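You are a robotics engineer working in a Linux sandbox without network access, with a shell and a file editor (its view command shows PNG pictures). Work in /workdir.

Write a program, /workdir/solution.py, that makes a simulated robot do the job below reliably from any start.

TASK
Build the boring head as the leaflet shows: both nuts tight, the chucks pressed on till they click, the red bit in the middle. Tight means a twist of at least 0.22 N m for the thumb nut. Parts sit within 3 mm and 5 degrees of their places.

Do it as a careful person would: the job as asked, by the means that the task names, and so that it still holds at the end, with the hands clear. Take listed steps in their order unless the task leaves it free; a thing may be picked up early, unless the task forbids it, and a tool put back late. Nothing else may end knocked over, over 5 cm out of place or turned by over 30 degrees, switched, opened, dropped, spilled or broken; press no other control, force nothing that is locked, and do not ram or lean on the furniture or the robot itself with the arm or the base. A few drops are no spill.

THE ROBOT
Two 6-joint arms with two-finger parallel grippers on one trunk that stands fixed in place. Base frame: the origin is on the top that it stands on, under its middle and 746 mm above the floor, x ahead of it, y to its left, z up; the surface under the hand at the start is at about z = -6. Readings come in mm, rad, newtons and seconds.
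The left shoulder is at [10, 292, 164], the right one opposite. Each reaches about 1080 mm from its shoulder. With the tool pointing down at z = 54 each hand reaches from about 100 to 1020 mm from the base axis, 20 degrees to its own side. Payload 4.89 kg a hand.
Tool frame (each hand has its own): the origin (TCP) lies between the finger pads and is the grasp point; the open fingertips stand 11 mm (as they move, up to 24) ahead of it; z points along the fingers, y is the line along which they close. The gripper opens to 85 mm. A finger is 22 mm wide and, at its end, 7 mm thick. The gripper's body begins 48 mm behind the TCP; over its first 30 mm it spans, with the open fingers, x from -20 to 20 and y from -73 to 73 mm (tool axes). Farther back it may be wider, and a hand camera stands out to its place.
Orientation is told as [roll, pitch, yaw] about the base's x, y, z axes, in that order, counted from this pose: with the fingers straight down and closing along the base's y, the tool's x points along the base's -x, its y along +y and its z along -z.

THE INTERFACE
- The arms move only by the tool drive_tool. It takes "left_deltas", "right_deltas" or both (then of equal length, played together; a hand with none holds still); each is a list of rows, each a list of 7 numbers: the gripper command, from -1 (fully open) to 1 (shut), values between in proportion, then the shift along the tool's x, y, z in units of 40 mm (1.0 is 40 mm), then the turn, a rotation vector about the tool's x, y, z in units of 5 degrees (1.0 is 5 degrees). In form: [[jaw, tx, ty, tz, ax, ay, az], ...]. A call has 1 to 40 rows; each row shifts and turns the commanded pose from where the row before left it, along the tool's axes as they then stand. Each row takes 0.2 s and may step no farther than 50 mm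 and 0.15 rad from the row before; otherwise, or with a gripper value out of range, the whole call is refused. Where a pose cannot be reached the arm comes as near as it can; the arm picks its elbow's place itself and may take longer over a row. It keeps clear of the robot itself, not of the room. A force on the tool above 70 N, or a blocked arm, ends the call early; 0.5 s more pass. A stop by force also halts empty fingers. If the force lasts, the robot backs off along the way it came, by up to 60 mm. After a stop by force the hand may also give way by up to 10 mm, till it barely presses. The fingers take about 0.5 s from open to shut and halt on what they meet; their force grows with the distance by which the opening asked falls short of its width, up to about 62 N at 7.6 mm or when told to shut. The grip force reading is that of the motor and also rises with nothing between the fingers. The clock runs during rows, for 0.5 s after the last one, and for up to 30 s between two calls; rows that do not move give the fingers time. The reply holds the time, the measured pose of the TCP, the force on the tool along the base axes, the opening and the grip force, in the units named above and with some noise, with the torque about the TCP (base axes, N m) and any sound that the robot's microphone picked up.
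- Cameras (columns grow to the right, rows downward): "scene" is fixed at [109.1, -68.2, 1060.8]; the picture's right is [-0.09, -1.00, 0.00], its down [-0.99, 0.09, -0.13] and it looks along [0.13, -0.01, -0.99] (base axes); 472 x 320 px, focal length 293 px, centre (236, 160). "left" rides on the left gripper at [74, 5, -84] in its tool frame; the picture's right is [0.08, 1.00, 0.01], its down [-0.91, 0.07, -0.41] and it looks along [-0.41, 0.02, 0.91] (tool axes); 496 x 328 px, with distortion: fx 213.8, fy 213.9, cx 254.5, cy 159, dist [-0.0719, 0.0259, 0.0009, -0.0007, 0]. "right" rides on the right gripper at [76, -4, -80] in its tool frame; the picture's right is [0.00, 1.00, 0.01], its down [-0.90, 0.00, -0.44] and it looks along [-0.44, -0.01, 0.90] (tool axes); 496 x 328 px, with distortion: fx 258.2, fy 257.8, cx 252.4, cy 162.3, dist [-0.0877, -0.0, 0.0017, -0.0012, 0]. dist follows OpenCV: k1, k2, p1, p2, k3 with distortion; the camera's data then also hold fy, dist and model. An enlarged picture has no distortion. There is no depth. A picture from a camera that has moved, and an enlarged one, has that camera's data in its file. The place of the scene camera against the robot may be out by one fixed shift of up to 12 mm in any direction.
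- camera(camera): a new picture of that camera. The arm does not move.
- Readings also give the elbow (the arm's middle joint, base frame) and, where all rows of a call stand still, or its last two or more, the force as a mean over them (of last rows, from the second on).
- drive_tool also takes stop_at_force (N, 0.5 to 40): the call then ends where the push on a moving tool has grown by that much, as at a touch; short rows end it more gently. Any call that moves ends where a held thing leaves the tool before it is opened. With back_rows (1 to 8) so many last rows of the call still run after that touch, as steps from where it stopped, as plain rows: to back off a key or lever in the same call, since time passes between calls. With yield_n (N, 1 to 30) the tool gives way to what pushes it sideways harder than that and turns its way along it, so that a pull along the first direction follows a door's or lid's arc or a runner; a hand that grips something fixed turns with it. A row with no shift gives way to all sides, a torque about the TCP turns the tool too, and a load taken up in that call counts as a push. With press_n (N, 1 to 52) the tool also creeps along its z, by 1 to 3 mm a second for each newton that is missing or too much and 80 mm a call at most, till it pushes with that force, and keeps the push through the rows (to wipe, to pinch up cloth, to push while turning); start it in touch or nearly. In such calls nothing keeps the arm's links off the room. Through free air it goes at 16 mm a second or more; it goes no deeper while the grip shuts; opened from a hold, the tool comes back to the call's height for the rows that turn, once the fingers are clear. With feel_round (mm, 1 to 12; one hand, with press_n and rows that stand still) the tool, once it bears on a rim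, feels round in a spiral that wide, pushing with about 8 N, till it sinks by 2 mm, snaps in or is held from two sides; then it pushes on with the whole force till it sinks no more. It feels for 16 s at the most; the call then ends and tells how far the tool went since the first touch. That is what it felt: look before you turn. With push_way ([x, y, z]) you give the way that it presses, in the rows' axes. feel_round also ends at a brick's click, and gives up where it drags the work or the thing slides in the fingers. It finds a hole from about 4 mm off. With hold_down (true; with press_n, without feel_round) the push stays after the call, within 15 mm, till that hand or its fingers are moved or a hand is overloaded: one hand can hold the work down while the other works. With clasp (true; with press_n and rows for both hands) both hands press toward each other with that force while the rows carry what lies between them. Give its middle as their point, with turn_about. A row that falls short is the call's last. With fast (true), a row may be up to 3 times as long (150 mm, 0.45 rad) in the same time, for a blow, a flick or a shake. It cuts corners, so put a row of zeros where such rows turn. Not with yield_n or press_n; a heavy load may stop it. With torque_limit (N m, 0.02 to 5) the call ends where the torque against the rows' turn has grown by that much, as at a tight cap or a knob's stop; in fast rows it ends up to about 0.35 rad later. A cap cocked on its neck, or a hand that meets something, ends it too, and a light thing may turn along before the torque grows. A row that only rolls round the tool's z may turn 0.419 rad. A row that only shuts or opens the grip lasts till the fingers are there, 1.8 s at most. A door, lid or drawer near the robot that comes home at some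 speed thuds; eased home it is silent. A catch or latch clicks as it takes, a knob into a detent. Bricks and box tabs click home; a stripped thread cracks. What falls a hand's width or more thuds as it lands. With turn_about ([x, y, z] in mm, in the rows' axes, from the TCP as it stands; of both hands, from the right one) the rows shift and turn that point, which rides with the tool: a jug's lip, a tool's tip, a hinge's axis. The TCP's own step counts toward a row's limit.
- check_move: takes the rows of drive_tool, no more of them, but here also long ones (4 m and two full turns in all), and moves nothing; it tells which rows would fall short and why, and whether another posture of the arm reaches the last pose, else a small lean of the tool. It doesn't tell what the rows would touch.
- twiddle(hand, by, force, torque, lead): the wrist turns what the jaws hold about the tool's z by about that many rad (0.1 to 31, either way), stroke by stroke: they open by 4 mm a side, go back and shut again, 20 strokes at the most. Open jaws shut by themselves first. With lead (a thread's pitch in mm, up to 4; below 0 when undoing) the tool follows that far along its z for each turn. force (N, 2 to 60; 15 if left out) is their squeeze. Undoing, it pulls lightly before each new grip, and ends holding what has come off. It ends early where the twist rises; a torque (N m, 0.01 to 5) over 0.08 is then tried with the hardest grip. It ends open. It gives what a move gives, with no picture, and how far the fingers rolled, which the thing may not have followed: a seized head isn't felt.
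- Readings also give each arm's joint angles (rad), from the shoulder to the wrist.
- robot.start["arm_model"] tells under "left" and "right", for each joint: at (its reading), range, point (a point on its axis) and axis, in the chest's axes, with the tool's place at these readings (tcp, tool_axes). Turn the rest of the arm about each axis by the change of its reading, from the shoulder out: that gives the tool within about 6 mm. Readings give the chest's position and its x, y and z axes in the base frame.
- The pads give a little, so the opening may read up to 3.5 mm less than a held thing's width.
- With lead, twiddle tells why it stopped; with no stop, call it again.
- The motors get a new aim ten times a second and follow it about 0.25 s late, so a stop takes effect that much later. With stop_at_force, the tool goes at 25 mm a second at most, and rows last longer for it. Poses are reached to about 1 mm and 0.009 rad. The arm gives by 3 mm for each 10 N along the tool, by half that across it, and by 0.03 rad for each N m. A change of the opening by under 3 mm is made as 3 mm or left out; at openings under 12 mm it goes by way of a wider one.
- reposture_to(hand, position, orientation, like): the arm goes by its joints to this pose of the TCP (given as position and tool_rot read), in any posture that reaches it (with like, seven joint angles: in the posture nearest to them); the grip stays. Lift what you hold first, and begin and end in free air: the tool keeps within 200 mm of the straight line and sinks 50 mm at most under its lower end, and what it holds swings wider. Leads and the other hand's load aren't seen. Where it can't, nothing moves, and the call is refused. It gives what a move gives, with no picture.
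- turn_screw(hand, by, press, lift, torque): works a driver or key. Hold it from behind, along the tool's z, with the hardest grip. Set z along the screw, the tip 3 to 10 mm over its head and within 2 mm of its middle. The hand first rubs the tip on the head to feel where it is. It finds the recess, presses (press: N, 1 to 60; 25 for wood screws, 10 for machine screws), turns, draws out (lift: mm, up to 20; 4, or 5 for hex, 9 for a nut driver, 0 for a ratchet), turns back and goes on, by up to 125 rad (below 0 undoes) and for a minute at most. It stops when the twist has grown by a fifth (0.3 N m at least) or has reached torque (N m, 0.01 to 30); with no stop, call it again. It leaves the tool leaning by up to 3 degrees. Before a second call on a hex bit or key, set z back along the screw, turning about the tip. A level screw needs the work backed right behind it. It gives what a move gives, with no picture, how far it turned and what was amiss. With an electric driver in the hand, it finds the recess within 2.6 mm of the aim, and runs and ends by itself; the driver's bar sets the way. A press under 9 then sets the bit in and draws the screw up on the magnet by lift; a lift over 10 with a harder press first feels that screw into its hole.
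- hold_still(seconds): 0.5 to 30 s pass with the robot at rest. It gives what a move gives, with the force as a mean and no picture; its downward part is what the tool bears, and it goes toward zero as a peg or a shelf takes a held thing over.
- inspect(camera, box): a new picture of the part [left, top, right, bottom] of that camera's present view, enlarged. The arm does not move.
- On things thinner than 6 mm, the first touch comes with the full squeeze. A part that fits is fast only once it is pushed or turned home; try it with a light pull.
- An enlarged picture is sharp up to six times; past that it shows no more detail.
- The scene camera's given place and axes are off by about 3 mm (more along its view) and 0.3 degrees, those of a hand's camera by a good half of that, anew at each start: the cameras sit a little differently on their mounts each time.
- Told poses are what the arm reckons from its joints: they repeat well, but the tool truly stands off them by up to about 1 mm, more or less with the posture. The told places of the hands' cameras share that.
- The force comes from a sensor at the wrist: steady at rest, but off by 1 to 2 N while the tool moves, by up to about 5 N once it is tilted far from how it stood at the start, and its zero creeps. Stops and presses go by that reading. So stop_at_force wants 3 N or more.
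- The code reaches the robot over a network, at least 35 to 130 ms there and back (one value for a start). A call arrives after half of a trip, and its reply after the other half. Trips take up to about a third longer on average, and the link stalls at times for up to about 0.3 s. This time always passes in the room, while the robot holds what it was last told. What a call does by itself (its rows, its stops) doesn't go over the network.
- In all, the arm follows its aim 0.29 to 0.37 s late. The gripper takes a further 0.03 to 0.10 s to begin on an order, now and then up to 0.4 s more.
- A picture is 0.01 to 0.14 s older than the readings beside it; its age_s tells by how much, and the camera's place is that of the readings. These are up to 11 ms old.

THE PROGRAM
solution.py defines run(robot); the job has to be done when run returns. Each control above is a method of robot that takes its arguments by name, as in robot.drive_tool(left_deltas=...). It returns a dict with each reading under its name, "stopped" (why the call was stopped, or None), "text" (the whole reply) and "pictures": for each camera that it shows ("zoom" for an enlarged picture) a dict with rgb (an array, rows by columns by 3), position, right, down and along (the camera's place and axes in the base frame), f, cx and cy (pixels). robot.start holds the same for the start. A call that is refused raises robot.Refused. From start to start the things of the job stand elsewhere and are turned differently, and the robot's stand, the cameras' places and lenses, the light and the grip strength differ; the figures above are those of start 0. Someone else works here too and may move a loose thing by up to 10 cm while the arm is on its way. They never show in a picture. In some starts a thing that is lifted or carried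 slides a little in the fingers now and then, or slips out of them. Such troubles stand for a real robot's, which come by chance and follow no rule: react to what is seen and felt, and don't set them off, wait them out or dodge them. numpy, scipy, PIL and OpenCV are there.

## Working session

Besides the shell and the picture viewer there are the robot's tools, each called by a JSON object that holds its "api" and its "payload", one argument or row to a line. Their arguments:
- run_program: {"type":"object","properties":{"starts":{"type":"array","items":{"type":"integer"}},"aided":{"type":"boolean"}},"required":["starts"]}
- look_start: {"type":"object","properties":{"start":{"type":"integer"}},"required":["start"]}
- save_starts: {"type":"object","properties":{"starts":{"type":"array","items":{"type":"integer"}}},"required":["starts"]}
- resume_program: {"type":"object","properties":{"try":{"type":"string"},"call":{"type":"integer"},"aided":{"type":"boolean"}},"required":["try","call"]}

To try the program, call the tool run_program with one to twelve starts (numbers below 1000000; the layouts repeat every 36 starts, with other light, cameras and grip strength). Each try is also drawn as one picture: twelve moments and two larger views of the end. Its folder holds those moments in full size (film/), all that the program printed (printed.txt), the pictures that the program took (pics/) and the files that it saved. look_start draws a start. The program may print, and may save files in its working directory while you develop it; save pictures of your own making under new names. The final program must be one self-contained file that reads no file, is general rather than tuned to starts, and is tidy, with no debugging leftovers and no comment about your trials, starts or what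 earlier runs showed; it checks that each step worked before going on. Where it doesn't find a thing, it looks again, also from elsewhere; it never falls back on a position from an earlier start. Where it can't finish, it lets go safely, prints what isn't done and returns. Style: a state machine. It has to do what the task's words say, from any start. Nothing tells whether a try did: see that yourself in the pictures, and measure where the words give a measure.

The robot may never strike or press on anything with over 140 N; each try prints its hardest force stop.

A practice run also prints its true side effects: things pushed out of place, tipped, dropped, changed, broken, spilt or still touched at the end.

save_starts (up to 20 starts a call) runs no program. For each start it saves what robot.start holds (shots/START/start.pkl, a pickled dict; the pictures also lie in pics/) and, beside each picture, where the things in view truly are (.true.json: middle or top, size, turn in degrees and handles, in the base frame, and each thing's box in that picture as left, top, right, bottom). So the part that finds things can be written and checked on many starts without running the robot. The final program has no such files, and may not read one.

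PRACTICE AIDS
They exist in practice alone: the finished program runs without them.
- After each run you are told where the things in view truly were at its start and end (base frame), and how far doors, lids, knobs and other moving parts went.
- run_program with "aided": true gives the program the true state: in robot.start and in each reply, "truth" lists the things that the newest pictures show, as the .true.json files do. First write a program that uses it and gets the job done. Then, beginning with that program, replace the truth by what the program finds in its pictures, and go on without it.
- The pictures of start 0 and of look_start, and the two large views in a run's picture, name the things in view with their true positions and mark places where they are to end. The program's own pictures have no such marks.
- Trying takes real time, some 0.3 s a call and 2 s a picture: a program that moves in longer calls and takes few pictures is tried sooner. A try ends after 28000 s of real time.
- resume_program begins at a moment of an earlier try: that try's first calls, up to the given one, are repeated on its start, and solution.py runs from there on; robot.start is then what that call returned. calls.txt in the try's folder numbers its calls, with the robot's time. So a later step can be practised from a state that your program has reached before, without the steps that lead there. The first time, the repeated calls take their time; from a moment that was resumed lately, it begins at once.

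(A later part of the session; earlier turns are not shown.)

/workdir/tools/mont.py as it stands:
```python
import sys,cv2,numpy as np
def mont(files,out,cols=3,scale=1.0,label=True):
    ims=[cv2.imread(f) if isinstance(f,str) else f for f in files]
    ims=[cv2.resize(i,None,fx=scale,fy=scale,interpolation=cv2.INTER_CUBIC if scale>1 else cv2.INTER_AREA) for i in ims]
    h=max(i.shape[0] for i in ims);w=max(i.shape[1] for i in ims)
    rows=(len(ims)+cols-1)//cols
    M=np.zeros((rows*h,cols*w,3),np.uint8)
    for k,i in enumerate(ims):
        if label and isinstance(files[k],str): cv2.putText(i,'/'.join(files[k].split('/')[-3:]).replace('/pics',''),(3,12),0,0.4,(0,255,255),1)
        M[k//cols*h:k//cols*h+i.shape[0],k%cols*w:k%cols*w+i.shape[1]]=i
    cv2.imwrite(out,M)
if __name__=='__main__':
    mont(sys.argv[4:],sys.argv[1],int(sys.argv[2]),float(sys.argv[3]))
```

View /workdir/out/a.png

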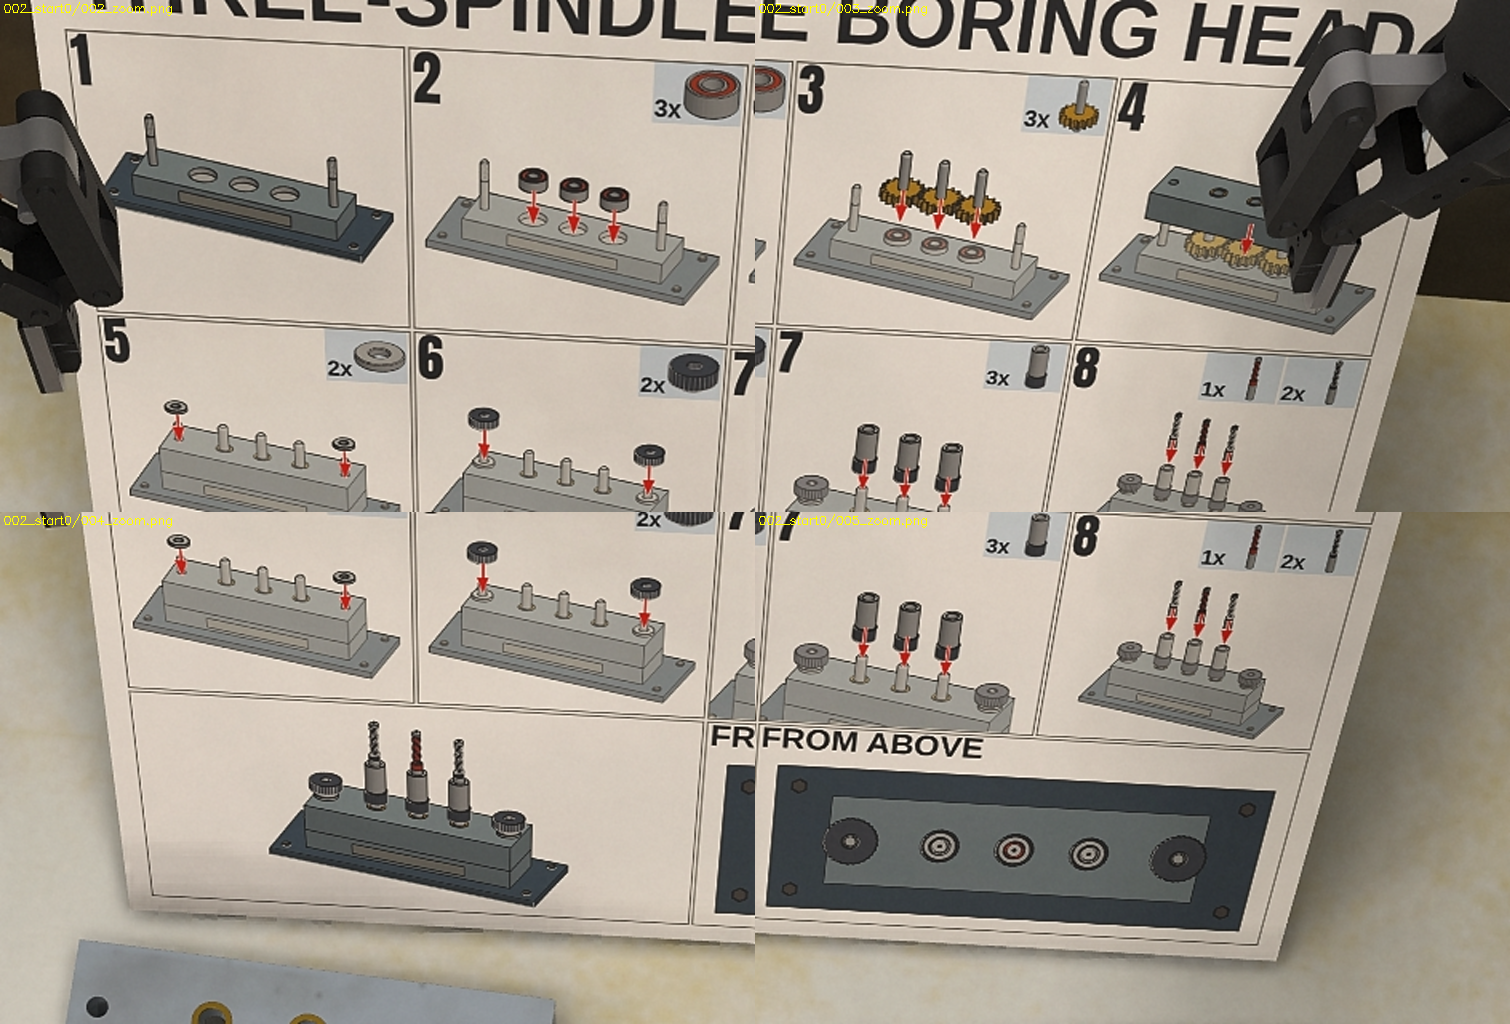

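View /workdir/out/b.png

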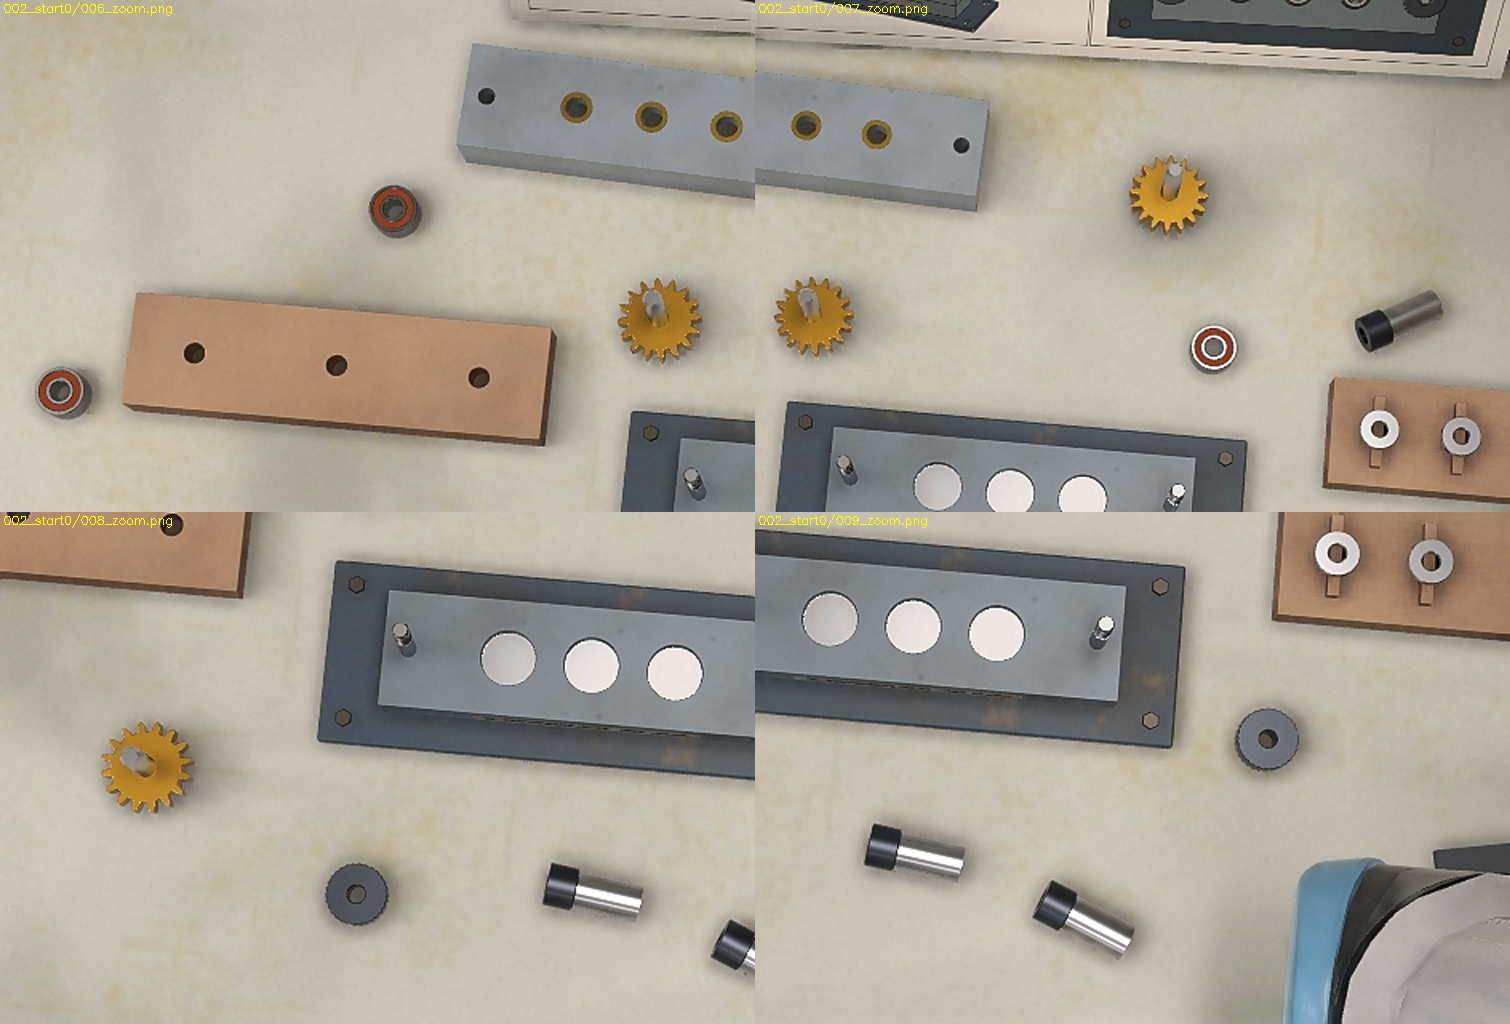

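View /workdir/out/c.png

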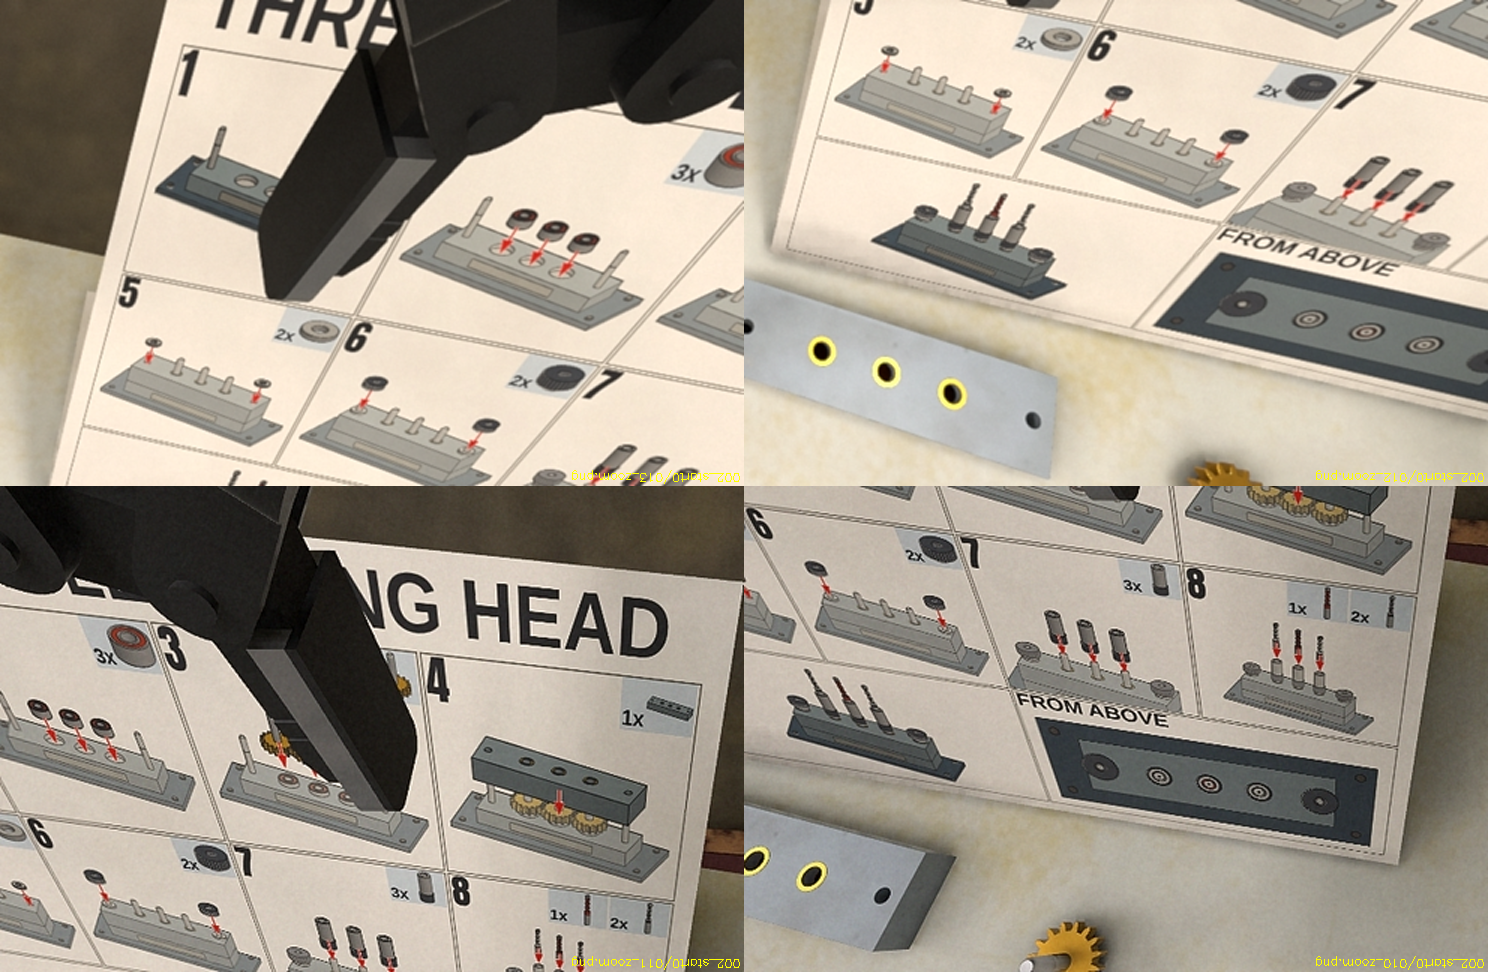

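```bash
cd /workdir; python3 - <<'E'
import json
for s in range(20):
    t=json.load(open(f'shots/{s}/pics/000_scene.true.json'))['things']
    print('--',s, json.load(open(f'shots/{s}/pics/000_scene.json'))['position'])
    by={}
    for x in t: by.setdefault(x['name'],[]).append(x)
    for n,l in by.items():
        print('  ',n,[int(v) for v in l[0]['size']],' '.join(f"({x['centre'][0]:.0f},{x['centre'][1]:.0f},{x['centre'][2]:.0f} y{x['yaw']:.0f} t{x['tilt']})" if n in('quick chuck','gear cover','head leaflet') or x['tilt'] else f"({x['centre'][0]:.0f},{x['centre'][1]:.0f},{x['centre'][2]:.0f})" for x in l))
E
python3 tools/mont.py out/a.png 4 1 shots/{1,2,3,4,5,6,7,8,9,10,11,12}/pics/000_scene.png
```

```text
-- 0 [109.1, -68.2, 1060.8]
   ball bearing [25, 25, 11] (461,129,-1) (353,-212,-1) (383,301,-1)
   geared spindle [42, 42, 60] (256,110,24) (388,-1,24) (437,-196,24)
   gear cover [190, 53, 28] (490,-6,8 y77 t0)
   quick chuck [20, 20, 44] (143,-160,3 y-123 t93) (180,-86,3 y-108 t93) (359,-312,3 y-71 t93)
   thumb nut [28, 28, 15] (190,21,1) (217,-252,1)
   head leaflet [453, 208, 286] (625,-177,137 y-99 t0)
-- 1 [55.2, 26.9, 1074.0]
   ball bearing [28, 28, 13] (415,-121,4) (106,295,4) (259,457,4)
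   geared spindle [48, 48, 68] (153,254,31) (368,287,15 y43 t113) (187,-34,31)
   black dowel bit [11, 11, 75] (369,-263,39) (378,-305,39)
   red dowel bit [11, 11, 75] (386,-348,39)
   gear cover [216, 60, 32] (394,44,14 y82 t0)
   thick washer [24, 24, 4] (353,-167,28 y-72 t37) (359,-210,29)
   quick chuck [23, 23, 50] (274,-234,8 y82 t93) (176,-275,8 y-150 t93) (510,-217,8 y-142 t93)
   thumb nut [32, 32, 17] (140,189,6)
-- 2 [-79.6, -43.0, 1048.7]
   ball bearing [25, 25, 11] (225,50,-2) (416,-88,-2) (417,413,-2)
   geared spindle [42, 42, 60] (492,395,22) (110,131,22) (125,201,22)
   black dowel bit [9, 9, 66] (317,-267,29) (311,-304,29)
   red dowel bit [9, 9, 66] (305,-341,29)
   gear cover [189, 53, 28] (523,152,7 y59 t0)
   thick washer [21, 21, 4] (332,-178,20) (325,-220,20)
   quick chuck [20, 20, 43] (230,196,2 y167 t93) (398,47,2 y-6 t93) (490,-152,2 y-67 t93)
   thumb nut [28, 28, 15] (245,273,0)
-- 3 [-163.3, 200.4, 1364.4]
   ball bearing [25, 25, 11] (119,-40,1) (495,78,1) (192,102,1)
   geared spindle [42, 42, 60] (119,140,25) (511,203,25) (200,162,25)
   black dowel bit [9, 9, 66] (336,-352,33) (343,-276,33)
   red dowel bit [9, 9, 66] (340,-314,33)
   gear cover [190, 53, 28] (443,-168,10 y-116 t0)
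   thick washer [21, 21, 4] (353,-190,23) (348,-229,23)
   quick chuck [20, 20, 44] (208,-157,5 y143 t93) (273,-139,5 y131 t93) (379,-508,5 y167 t93)
   thumb nut [28, 28, 15] (121,57,3)
-- 4 [-154.0, 141.8, 1066.4]
   ball bearing [28, 28, 13] (401,-195,-2) (158,218,-2) (415,212,-2)
   geared spindle [47, 47, 67] (121,125,25) (41,195,25) (363,125,25)
   black dowel bit [11, 11, 74] (301,-428,33) (298,-386,33)
   red dowel bit [11, 11, 74] (296,-344,33)
   gear cover [212, 59, 32] (380,-25,7 y96 t0)
   thick washer [23, 23, 4] (290,-243,22) (293,-309,15)
   quick chuck [22, 22, 49] (115,-177,2 y18 t93) (138,-51,2 y-11 t93) (382,-345,2 y-176 t93)
   thumb nut [31, 31, 17] (387,-283,0)
-- 5 [102.7, -90.4, 1120.5]
   ball bearing [28, 28, 13] (103,289,-1) (97,-155,-1) (98,-45,-1)
   geared spindle [48, 48, 68] (214,252,26) (159,157,26) (445,164,26)
   red dowel bit [11, 11, 76] (318,-403,34)
   gear cover [216, 61, 32] (443,-80,8 y136 t0)
   thick washer [24, 24, 4] (330,-216,24) (328,-268,23 y-89 t38)
   quick chuck [23, 23, 50] (412,-265,3 y-50 t93) (186,-267,3 y160 t93) (265,-334,3 y62 t93)
   thumb nut [32, 32, 17] (186,47,1) (168,-154,1)
   head leaflet [409, 187, 258] (659,-15,121 y-93 t0)
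-- 6 [-13.5, 44.3, 1145.2]
   ball bearing [25, 25, 12] (189,147,5) (89,-36,5)
   geared spindle [43, 43, 62] (204,270,30) (421,209,30) (34,184,30)
   gear cover [195, 55, 29] (386,13,14 y-94 t0)
   quick chuck [21, 21, 45] (442,317,9 y-110 t93) (31,119,9 y117 t93) (155,-233,9 y2 t93)
   thumb nut [29, 29, 16] (149,77,7) (230,-126,7)
   head leaflet [393, 180, 248] (577,-125,124 y-99 t0)
-- 7 [89.7, 3.2, 1093.1]
   ball bearing [27, 27, 13] (337,229,2) (106,-232,2) (92,100,2)
   geared spindle [46, 46, 66] (389,185,28) (175,158,28) (237,449,28)
   black dowel bit [10, 10, 73] (369,-291,36) (376,-332,36)
   red dowel bit [10, 10, 73] (382,-374,36)
   gear cover [210, 59, 31] (418,-111,11 y-77 t0)
   thick washer [23, 23, 4] (353,-193,26) (360,-239,26)
   quick chuck [22, 22, 48] (127,-123,6 y107 t93) (474,-255,6 y49 t93) (292,-172,6 y-179 t93)
   thumb nut [31, 31, 17] (365,60,4)
-- 8 [81.3, -189.8, 1117.5]
   ball bearing [27, 27, 12] (400,-34,-2) (220,115,-2) (201,191,-2)
   geared spindle [46, 46, 65] (206,300,24) (97,146,24) (341,51,24)
   black dowel bit [10, 10, 72] (325,-254,32) (321,-336,32)
   gear cover [206, 58, 31] (452,178,7 y83 t0)
   thick washer [23, 23, 4] (330,-161,21 y-92 t38) (328,-202,22)
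   quick chuck [22, 22, 47] (144,-150,2 y72 t93) (419,-260,2 y-47 t93) (168,58,2 y-71 t93)
   thumb nut [30, 30, 16] (490,-59,0) (193,375,0)
-- 9 [83.7, 44.7, 1143.6]
   ball bearing [24, 24, 11] (280,-199,0) (264,450,0) (261,-293,0)
   geared spindle [41, 41, 58] (135,166,24) (194,229,24) (97,291,24)
   red dowel bit [9, 9, 65] (392,-264,31)
   black dowel bit [9, 9, 65] (397,-301,31)
   gear cover [185, 52, 28] (395,256,8 y-94 t0)
   thick washer [20, 20, 4] (379,-177,21) (385,-219,21)
   quick chuck [19, 19, 43] (494,-188,4 y91 t93) (433,118,4 y81 t93) (268,-379,4 y-127 t93)
   thumb nut [27, 27, 15] (84,-39,2) (127,-85,2)
-- 10 [-56.6, -125.9, 1004.5]
   ball bearing [27, 27, 12] (334,224,1) (242,-195,1) (186,204,1)
   geared spindle [46, 46, 65] (387,375,27) (187,298,27) (124,71,27)
   black dowel bit [10, 10, 72] (367,-238,35) (386,-318,35)
   red dowel bit [10, 10, 72] (376,-278,35)
   gear cover [206, 58, 31] (380,-5,10 y-96 t0)
   thick washer [23, 23, 4] (345,-142,25) (356,-188,25)
   quick chuck [22, 22, 47] (468,3,5 y-30 t93) (76,37,5 y-88 t93) (452,-139,5 y-44 t93)
   thumb nut [31, 31, 16] (134,190,3)
-- 11 [51.2, -85.7, 1143.7]
   ball bearing [25, 25, 11] (103,211,4) (198,-100,4) (591,272,4)
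   geared spindle [42, 42, 60] (281,311,29) (205,181,29) (475,311,29)
   gear cover [190, 53, 29] (414,18,13 y-75 t0)
   thick washer [21, 21, 4] (305,-201,26) (300,-244,26)
   quick chuck [20, 20, 44] (418,-145,8 y-1 t93) (388,-231,8 y-128 t93)
   thumb nut [28, 28, 15] (450,127,6) (281,382,6)
   head leaflet [440, 202, 278] (604,-81,137 y-93 t0)
-- 12 [45.0, 50.8, 1057.9]
   ball bearing [28, 28, 13] (537,143,-1) (236,72,-1) (519,-11,-1)
   geared spindle [47, 47, 67] (522,205,26) (169,145,26) (133,30,26)
   gear cover [214, 60, 32] (401,-264,9 y103 t0)
   thick washer [24, 24, 4] (308,-184,24) (299,-231,24)
   quick chuck [22, 22, 49] (458,-29,3 y54 t93) (387,4,3 y168 t93) (117,-147,3 y80 t93)
   thumb nut [32, 32, 17] (262,369,1) (164,-67,1)
   head leaflet [408, 187, 258] (659,-42,122 y-101 t0)
-- 13 [-76.3, -144.5, 1045.2]
   ball bearing [25, 25, 11] (245,-106,2) (174,60,2) (408,-276,2)
   geared spindle [42, 42, 60] (83,170,26) (179,165,26) (98,-7,26)
   black dowel bit [9, 9, 66] (367,-366,33) (369,-442,33)
   red dowel bit [9, 9, 66] (368,-404,33)
   gear cover [189, 53, 28] (441,-71,10 y-89 t0)
   thick washer [21, 21, 4] (365,-276,23) (366,-319,23)
   quick chuck [20, 20, 44] (231,-266,6 y-176 t93) (437,148,6 y-167 t93) (136,-44,6 y17 t93)
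   thumb nut [28, 28, 15] (175,-249,4)
-- 14 [102.4, -211.8, 1131.6]
   ball bearing [26, 26, 12] (6,266,0) (424,-88,0) (387,241,0)
   geared spindle [44, 44, 63] (355,340,10 y-142 t113) (185,127,26) (4,107,26)
   black dowel bit [10, 10, 70] (402,-320,33) (393,-281,33)
   red dowel bit [10, 10, 70] (384,-242,33)
   gear cover [199, 56, 30] (374,78,9 y-102 t0)
   thick washer [22, 22, 4] (371,-149,23) (373,-194,23)
   quick chuck [21, 21, 46] (226,-122,4 y-174 t93) (98,-58,4 y-24 t93) (344,-255,4 y97 t93)
   thumb nut [29, 29, 16] (479,-49,2)
-- 15 [74.5, -211.0, 1067.9]
   ball bearing [25, 25, 12] (218,2,5) (120,-118,5) (195,93,5)
   geared spindle [43, 43, 62] (392,26,30) (135,38,30) (202,252,30)
   black dowel bit [10, 10, 68] (339,-347,37) (339,-386,37)
   red dowel bit [10, 10, 68] (339,-425,37)
   gear cover [195, 55, 29] (444,-166,13 y102 t0)
   thick washer [21, 21, 4] (334,-253,27) (340,-310,24 y-85 t20)
   quick chuck [21, 21, 45] (479,245,9 y-18 t93) (182,-424,9 y115 t93)
   thumb nut [29, 29, 16] (182,-268,7) (361,-161,7)
-- 16 [57.0, 867.5, 542.2]
   ball bearing [26, 26, 12] (453,260,-2) (129,309,-2) (190,136,-2)
   geared spindle [44, 44, 63] (294,412,23) (267,216,23) (96,-36,23)
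   black dowel bit [10, 10, 70] (272,-287,31) (265,-326,31)
   red dowel bit [10, 10, 70] (258,-365,31)
   gear cover [199, 56, 30] (359,-20,7 y89 t0)
   quick chuck [21, 21, 46] (361,-227,2 y-110 t93) (418,146,2 y-98 t93) (109,-296,2 y-176 t93)
   thumb nut [29, 29, 16] (174,-123,0)
   head leaflet [435, 199, 275] (586,-70,130 y-96 t0)
-- 17 [-143.5, 316.2, 962.5]
   ball bearing [27, 27, 13] (428,297,-1) (141,-153,-1)
   geared spindle [46, 46, 66] (152,139,26) (210,-32,26) (311,-243,34)
   black dowel bit [10, 10, 73] (313,-396,33) (310,-438,33)
   red dowel bit [10, 10, 73] (308,-479,33)
   gear cover [208, 58, 31] (383,-109,8 y-95 t0)
   thick washer [23, 23, 4] (319,-297,23) (321,-343,23)
   quick chuck [22, 22, 48] (463,-159,3 y-46 t93) (212,-127,3 y-125 t93) (371,-366,3 y-72 t93)
   thumb nut [31, 31, 17] (420,-282,1) (131,-7,1)
-- 18 [296.4, 746.5, 677.6]
   ball bearing [27, 27, 12] (462,96,0) (220,78,0) (471,203,0)
   geared spindle [45, 45, 65] (462,96,27) (462,7,26) (239,182,26)
   black dowel bit [10, 10, 72] (251,-278,34) (241,-318,34)
   red dowel bit [10, 10, 72] (231,-358,34)
   gear cover [205, 58, 31] (369,-53,9 y-108 t0)
   quick chuck [22, 22, 47] (444,-131,4 y-176 t93) (459,-71,4 y93 t93) (76,-146,4 y-120 t93)
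   thumb nut [30, 30, 16] (185,335,2) (416,-208,2)
   head leaflet [394, 181, 249] (613,-5,118 y-104 t0)
-- 19 [-101.0, -24.4, 829.6]
   ball bearing [25, 25, 12] (341,299,-2) (456,149,-2)
   geared spindle [43, 43, 61] (132,-72,23) (343,-158,23) (128,-261,23)
   black dowel bit [10, 10, 68] (302,-444,30) (296,-522,30)
   red dowel bit [10, 10, 68] (299,-483,30)
   gear cover [195, 55, 29] (439,-92,7 y92 t0)
   thick washer [21, 21, 4] (302,-352,21) (305,-396,21)
   quick chuck [20, 20, 45] (191,-129,2 y97 t93) (71,-84,2 y160 t93)
   thumb nut [29, 29, 16] (215,-357,0)
   head leaflet [417, 191, 263] (616,-87,124 y-91 t0)
```

View /workdir/out/a.png

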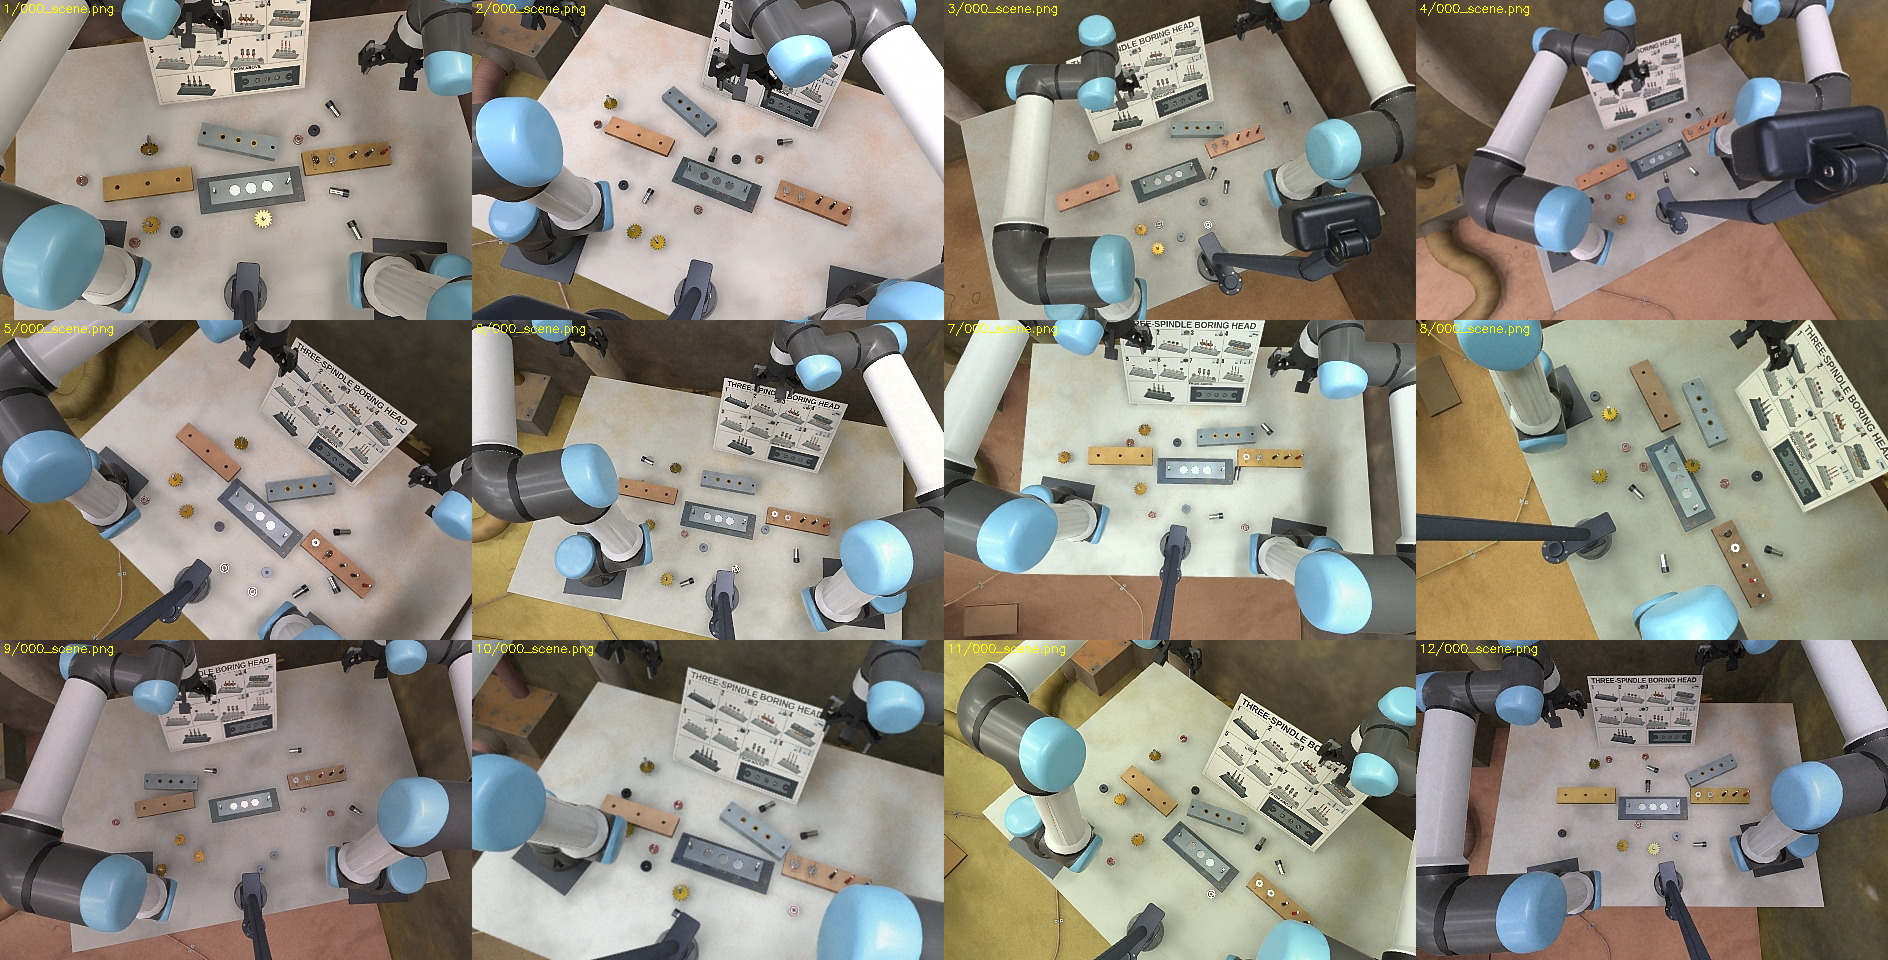

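{"api": "save_starts", "payload": {
  "starts": [36,37,40,44,52,53,54,72,73]
}}

```text
shots/36: start.pkl, pics/000_scene.true.json, pics/000_right.true.json, pics/000_left.true.json
shots/37: start.pkl, pics/000_scene.true.json, pics/000_right.true.json, pics/000_left.true.json
shots/40: start.pkl, pics/000_scene.true.json, pics/000_right.true.json, pics/000_left.true.json
shots/44: start.pkl, pics/000_scene.true.json, pics/000_right.true.json, pics/000_left.true.json
shots/52: start.pkl, pics/000_scene.true.json, pics/000_right.true.json, pics/000_left.true.json
shots/53: start.pkl, pics/000_scene.true.json, pics/000_right.true.json, pics/000_left.true.json
shots/54: start.pkl, pics/000_scene.true.json, pics/000_right.true.json, pics/000_left.true.json
shots/72: start.pkl, pics/000_scene.true.json, pics/000_right.true.json, pics/000_left.true.json
shots/73: start.pkl, pics/000_scene.true.json, pics/000_right.true.json, pics/000_left.true.json
```

```bash
cd /workdir; cat > tools/truth.py <<'E'
import json,sys,pickle
for s in sys.argv[1:]:
    t=[]
    for c in('scene','left','right'):
        for x in json.load(open(f'shots/{s}/pics/000_{c}.true.json'))['things']:
            if not any(y['centre']==x['centre'] for y in t): t.append(x)
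    st=pickle.load(open(f'shots/{s}/start.pkl','rb'))
    print('--',s, json.load(open(f'shots/{s}/pics/000_scene.json'))['position'],st['left_position'],st['right_position'])
    by={}
    for x in t: by.setdefault(x['name'],[]).append(x)
    for n,l in by.items():
        print('  ',n,[int(v) for v in l[0]['size']],' '.join(f"({x['centre'][0]:.0f},{x['centre'][1]:.0f},{x['centre'][2]:.0f} y{x['yaw']:.0f} t{x['tilt']})" if n in('quick chuck','gear cover','head leaflet') or x['tilt'] else f"({x['centre'][0]:.0f},{x['centre'][1]:.0f},{x['centre'][2]:.0f})" for x in l))
E
python3 tools/truth.py 36 37 54 73
python3 - <<'E'
import pickle,numpy as np
np.set_printoptions(precision=2,suppress=True,linewidth=200)
for s in list(range(20))+[36,37,72,73]:
    st=pickle.load(open(f'shots/{s}/start.pkl','rb'))
    o=[]
    for h in('left','right'):
        p=st['pictures'][h]
        o.append(f"{np.array(st[h+'_position']).round()} {np.array(st[h+'_tool_rot'])[2]} cam{(p['position']-st[h+'_position']).round()} {p['along']} f{p['f']:.0f} {p['rgb'].shape[:2]}")
    print(s,' | '.join(o), st['pictures']['scene']['f'])
E
python3 tools/mont.py out/a.png 4 1 shots/{13,14,15,16,17,18,19,36,37,52,53,54}/pics/000_scene.png
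```

```text
-- 36 [-15.6, 70.8, 1032.5] [547.5, 122.2, 307.5] [545.8, -377.4, 341.0]
   ball bearing [25, 25, 11] (461,129,-1) (353,-212,-1) (383,301,-1)
   geared spindle [42, 42, 60] (256,110,24) (388,-1,24) (437,-196,24)
   gear cover [190, 53, 28] (490,-6,8 y77 t0)
   quick chuck [20, 20, 44] (143,-160,3 y-123 t93) (180,-86,3 y-108 t93) (359,-312,3 y-71 t93)
   thumb nut [28, 28, 15] (190,21,1) (217,-252,1)
   head leaflet [453, 208, 286] (625,-177,137 y-99 t0)
-- 37 [159.4, -284.8, 1031.5] [559.1, 234.9, 296.7] [632.9, -241.9, 285.0]
   ball bearing [28, 28, 13] (415,-121,4) (106,295,4) (259,457,4)
   geared spindle [48, 48, 68] (153,254,31) (349,281,15 y43 t113) (187,-34,31)
   red dowel bit [11, 11, 75] (386,-348,39)
   black dowel bit [11, 11, 75] (378,-305,39)
   gear cover [216, 60, 32] (394,44,14 y82 t0)
   thick washer [24, 24, 4] (353,-167,28 y-72 t37) (359,-210,29)
   quick chuck [23, 23, 50] (274,-233,8 y82 t93) (510,-218,8 y-142 t93)
   thumb nut [32, 32, 17] (140,189,6) (442,-164,6)
   head leaflet [419, 192, 264] (627,88,130 y-79 t0)
-- 54 [79.2, 25.3, 1051.6] [615.3, 242.3, 287.7] [557.5, -292.6, 314.7]
   ball bearing [27, 27, 12] (463,96,0) (220,78,0) (471,203,0)
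   geared spindle [45, 45, 65] (463,96,27) (462,7,26) (239,182,26)
   red dowel bit [10, 10, 72] (231,-358,34)
   black dowel bit [10, 10, 72] (241,-318,34)
   gear cover [205, 58, 31] (369,-53,9 y-108 t0)
   thick washer [23, 23, 4] (275,-184,23) (264,-228,23)
   quick chuck [22, 22, 47] (444,-131,4 y-176 t93) (459,-72,4 y93 t93) (76,-145,4 y-120 t93)
   thumb nut [30, 30, 16] (185,335,2) (416,-208,2)
-- 73 [48.9, -148.8, 1052.1] [518.1, 214.8, 374.3] [487.9, -276.3, 325.5]
   ball bearing [28, 28, 13] (415,-121,4) (106,295,4) (259,457,4)
   geared spindle [48, 48, 68] (153,254,31) (330,277,27 y-176 t37) (187,-34,31)
   black dowel bit [11, 11, 75] (369,-263,39) (378,-305,39)
   red dowel bit [11, 11, 75] (386,-348,39)
   gear cover [216, 60, 32] (394,44,14 y82 t0)
   thick washer [24, 24, 4] (353,-167,28 y-72 t37) (359,-210,29)
   quick chuck [23, 23, 50] (274,-233,8 y82 t93) (175,-275,8 y-150 t93) (510,-218,8 y-142 t93)
   thumb nut [32, 32, 17] (140,189,6)
0 [555.  81. 316.] 0.0 cam[-75.   5.  83.] [ 0.4   0.02 -0.91] f214 (328, 496) | [ 537. -372.  320.] 0.0 cam[-76.  -6.  80.] [ 0.44 -0.01 -0.9 ] f258 (328, 496) 293.1
1 [542. 144. 303.] 0.0 cam[-77.  -4.  82.] [ 0.36  0.01 -0.93] f238 (328, 496) | [ 493. -270.  282.] 0.0 cam[-77.  -1.  80.] [ 0.42  0.01 -0.91] f246 (328, 496) 402.8
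2 [517. 475. 288.] 0.0 cam[-81.  -2.  80.] [ 0.45  0.06 -0.89] f222 (328, 496) | [388. -14. 370.] 0.0 cam[-81.   1.  84.] [ 0.39  0.02 -0.92] f197 (328, 496) 390.4
3 [466.  89. 357.] 0.0 cam[-80.  -4.  82.] [ 0.5  -0.03 -0.87] f219 (328, 496) | [ 496. -371.  368.] 0.0 cam[-78.  -5.  80.] [ 0.44 -0.03 -0.9 ] f199 (328, 496) 425.1
4 [388.  -5. 352.] 0.0 cam[-76.   2.  86.] [ 0.42  0.01 -0.91] f211 (328, 496) | [ 458. -502.  307.] 0.002 cam[-79.  -1.  84.] [ 0.5  -0.   -0.86] f192 (328, 496) 250.9
5 [536. 166. 370.] -0.002 cam[-74.   4.  82.] [ 0.45 -0.06 -0.89] f238 (328, 496) | [ 546. -337.  271.] 0.0 cam[-79.  -1.  86.] [ 0.5  -0.01 -0.87] f200 (328, 496) 353.5
6 [626. 467. 352.] -0.002 cam[-75.  -4.  80.] [ 0.44 -0.02 -0.9 ] f207 (328, 496) | [555. -82. 349.] 0.0 cam[-85.   0.  87.] [ 0.5   0.06 -0.86] f214 (328, 496) 333.1
7 [515. 223. 333.] 0.0 cam[-79.   5.  83.] [ 0.46 -0.01 -0.89] f237 (328, 496) | [ 516. -221.  326.] 0.0 cam[-78.  -4.  80.] [ 0.42 -0.   -0.91] f202 (328, 496) 302.1
8 [540. 152. 302.] 0.0 cam[-75.   1.  83.] [ 0.43  0.01 -0.9 ] f210 (328, 496) | [ 590. -329.  308.] 0.0 cam[-76.  -1.  84.] [ 0.4   0.02 -0.92] f227 (328, 496) 409.6
9 [541. 148. 316.] 0.0 cam[-82.  -6.  86.] [ 0.42 -0.   -0.91] f210 (328, 496) | [ 644. -352.  264.] 0.002 cam[-73.   0.  83.] [ 0.5   0.03 -0.87] f207 (328, 496) 333.3
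10 [447. 395. 351.] 0.002 cam[-80.   2.  85.] [ 0.36  0.   -0.93] f228 (328, 496) | [ 551. -106.  310.] 0.002 cam[-77.   4.  81.] [ 0.37  0.05 -0.93] f233 (328, 496) 383.2
11 [646. 334. 286.] 0.0 cam[-76.  -4.  80.] [ 0.46  0.01 -0.89] f250 (328, 496) | [ 597. -199.  298.] -0.002 cam[-81.   2.  83.] [ 0.39 -0.05 -0.92] f259 (328, 496) 362.6
12 [518. 215. 372.] 0.0 cam[-83.  -4.  83.] [ 0.39 -0.04 -0.92] f217 (328, 496) | [ 618. -264.  346.] 0.0 cam[-81.  -6.  86.] [ 0.38  0.02 -0.93] f207 (328, 496) 269.0
13 [385. -52. 366.] 0.0 cam[-75.  -3.  84.] [ 0.39 -0.02 -0.92] f246 (328, 496) | [ 366. -489.  300.] 0.0 cam[-73.  -1.  80.] [ 0.5  -0.02 -0.87] f229 (328, 496) 417.8
14 [521. 207. 336.] -0.002 cam[-75.   3.  85.] [ 0.49  0.   -0.87] f189 (328, 496) | [ 629. -310.  311.] 0.0 cam[-76.  -4.  85.] [ 0.44  0.07 -0.9 ] f203 (328, 496) 401.5
15 [556.  75. 330.] 0.0 cam[-79.   0.  82.] [ 0.35  0.05 -0.93] f185 (328, 496) | [ 454. -384.  338.] 0.002 cam[-74.  -2.  81.] [ 0.37  0.03 -0.93] f246 (328, 496) 346.6
16 [538. 160. 355.] 0.0 cam[-75.  -4.  82.] [ 0.36  0.04 -0.93] f239 (328, 496) | [ 612. -396.  307.] 0.0 cam[-78.  -2.  82.] [ 0.51 -0.02 -0.86] f244 (328, 496) 390.8
17 [553.  90. 330.] 0.0 cam[-80.   1.  82.] [ 0.5   0.06 -0.87] f229 (328, 496) | [ 490. -512.  356.] 0.002 cam[-76.  -2.  81.] [ 0.45 -0.01 -0.9 ] f231 (328, 496) 347.0
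18 [613. 276. 351.] 0.0 cam[-84.   3.  83.] [ 0.47  0.03 -0.88] f218 (328, 496) | [ 516. -219.  294.] 0.0 cam[-78.  -4.  84.] [ 0.44 -0.01 -0.9 ] f229 (328, 496) 358.8
19 [560. -31. 321.] -0.001 cam[-76.   1.  80.] [ 0.48  0.02 -0.88] f224 (328, 496) | [ 405. -445.  305.] 0.002 cam[-74.  -5.  86.] [ 0.41  0.03 -0.91] f237 (328, 496) 190.4
36 [548. 122. 308.] 0.0 cam[-78.   6.  86.] [ 0.41  0.02 -0.91] f226 (328, 496) | [ 546. -377.  341.] 0.0 cam[-78.  -5.  83.] [ 0.41  0.06 -0.91] f220 (328, 496) 309.2
37 [559. 235. 297.] 0.0 cam[-78.   1.  80.] [ 0.37 -0.05 -0.93] f213 (328, 496) | [ 633. -242.  285.] 0.001 cam[-78.   2.  81.] [ 0.43 -0.05 -0.9 ] f250 (328, 496) 361.7
72 [557.  68. 323.] 0.0 cam[-81.   0.  86.] [ 0.38  0.06 -0.92] f228 (328, 496) | [ 573. -490.  342.] 0.0 cam[-72.   3.  81.] [ 0.5   0.05 -0.86] f206 (328, 496) 299.8
73 [518. 215. 374.] 0.0 cam[-78.  -3.  85.] [ 0.41  0.05 -0.91] f190 (328, 496) | [ 488. -276.  326.] 0.0 cam[-78.  -3.  80.] [ 0.36 -0.03 -0.93] f216 (328, 496) 364.8
```

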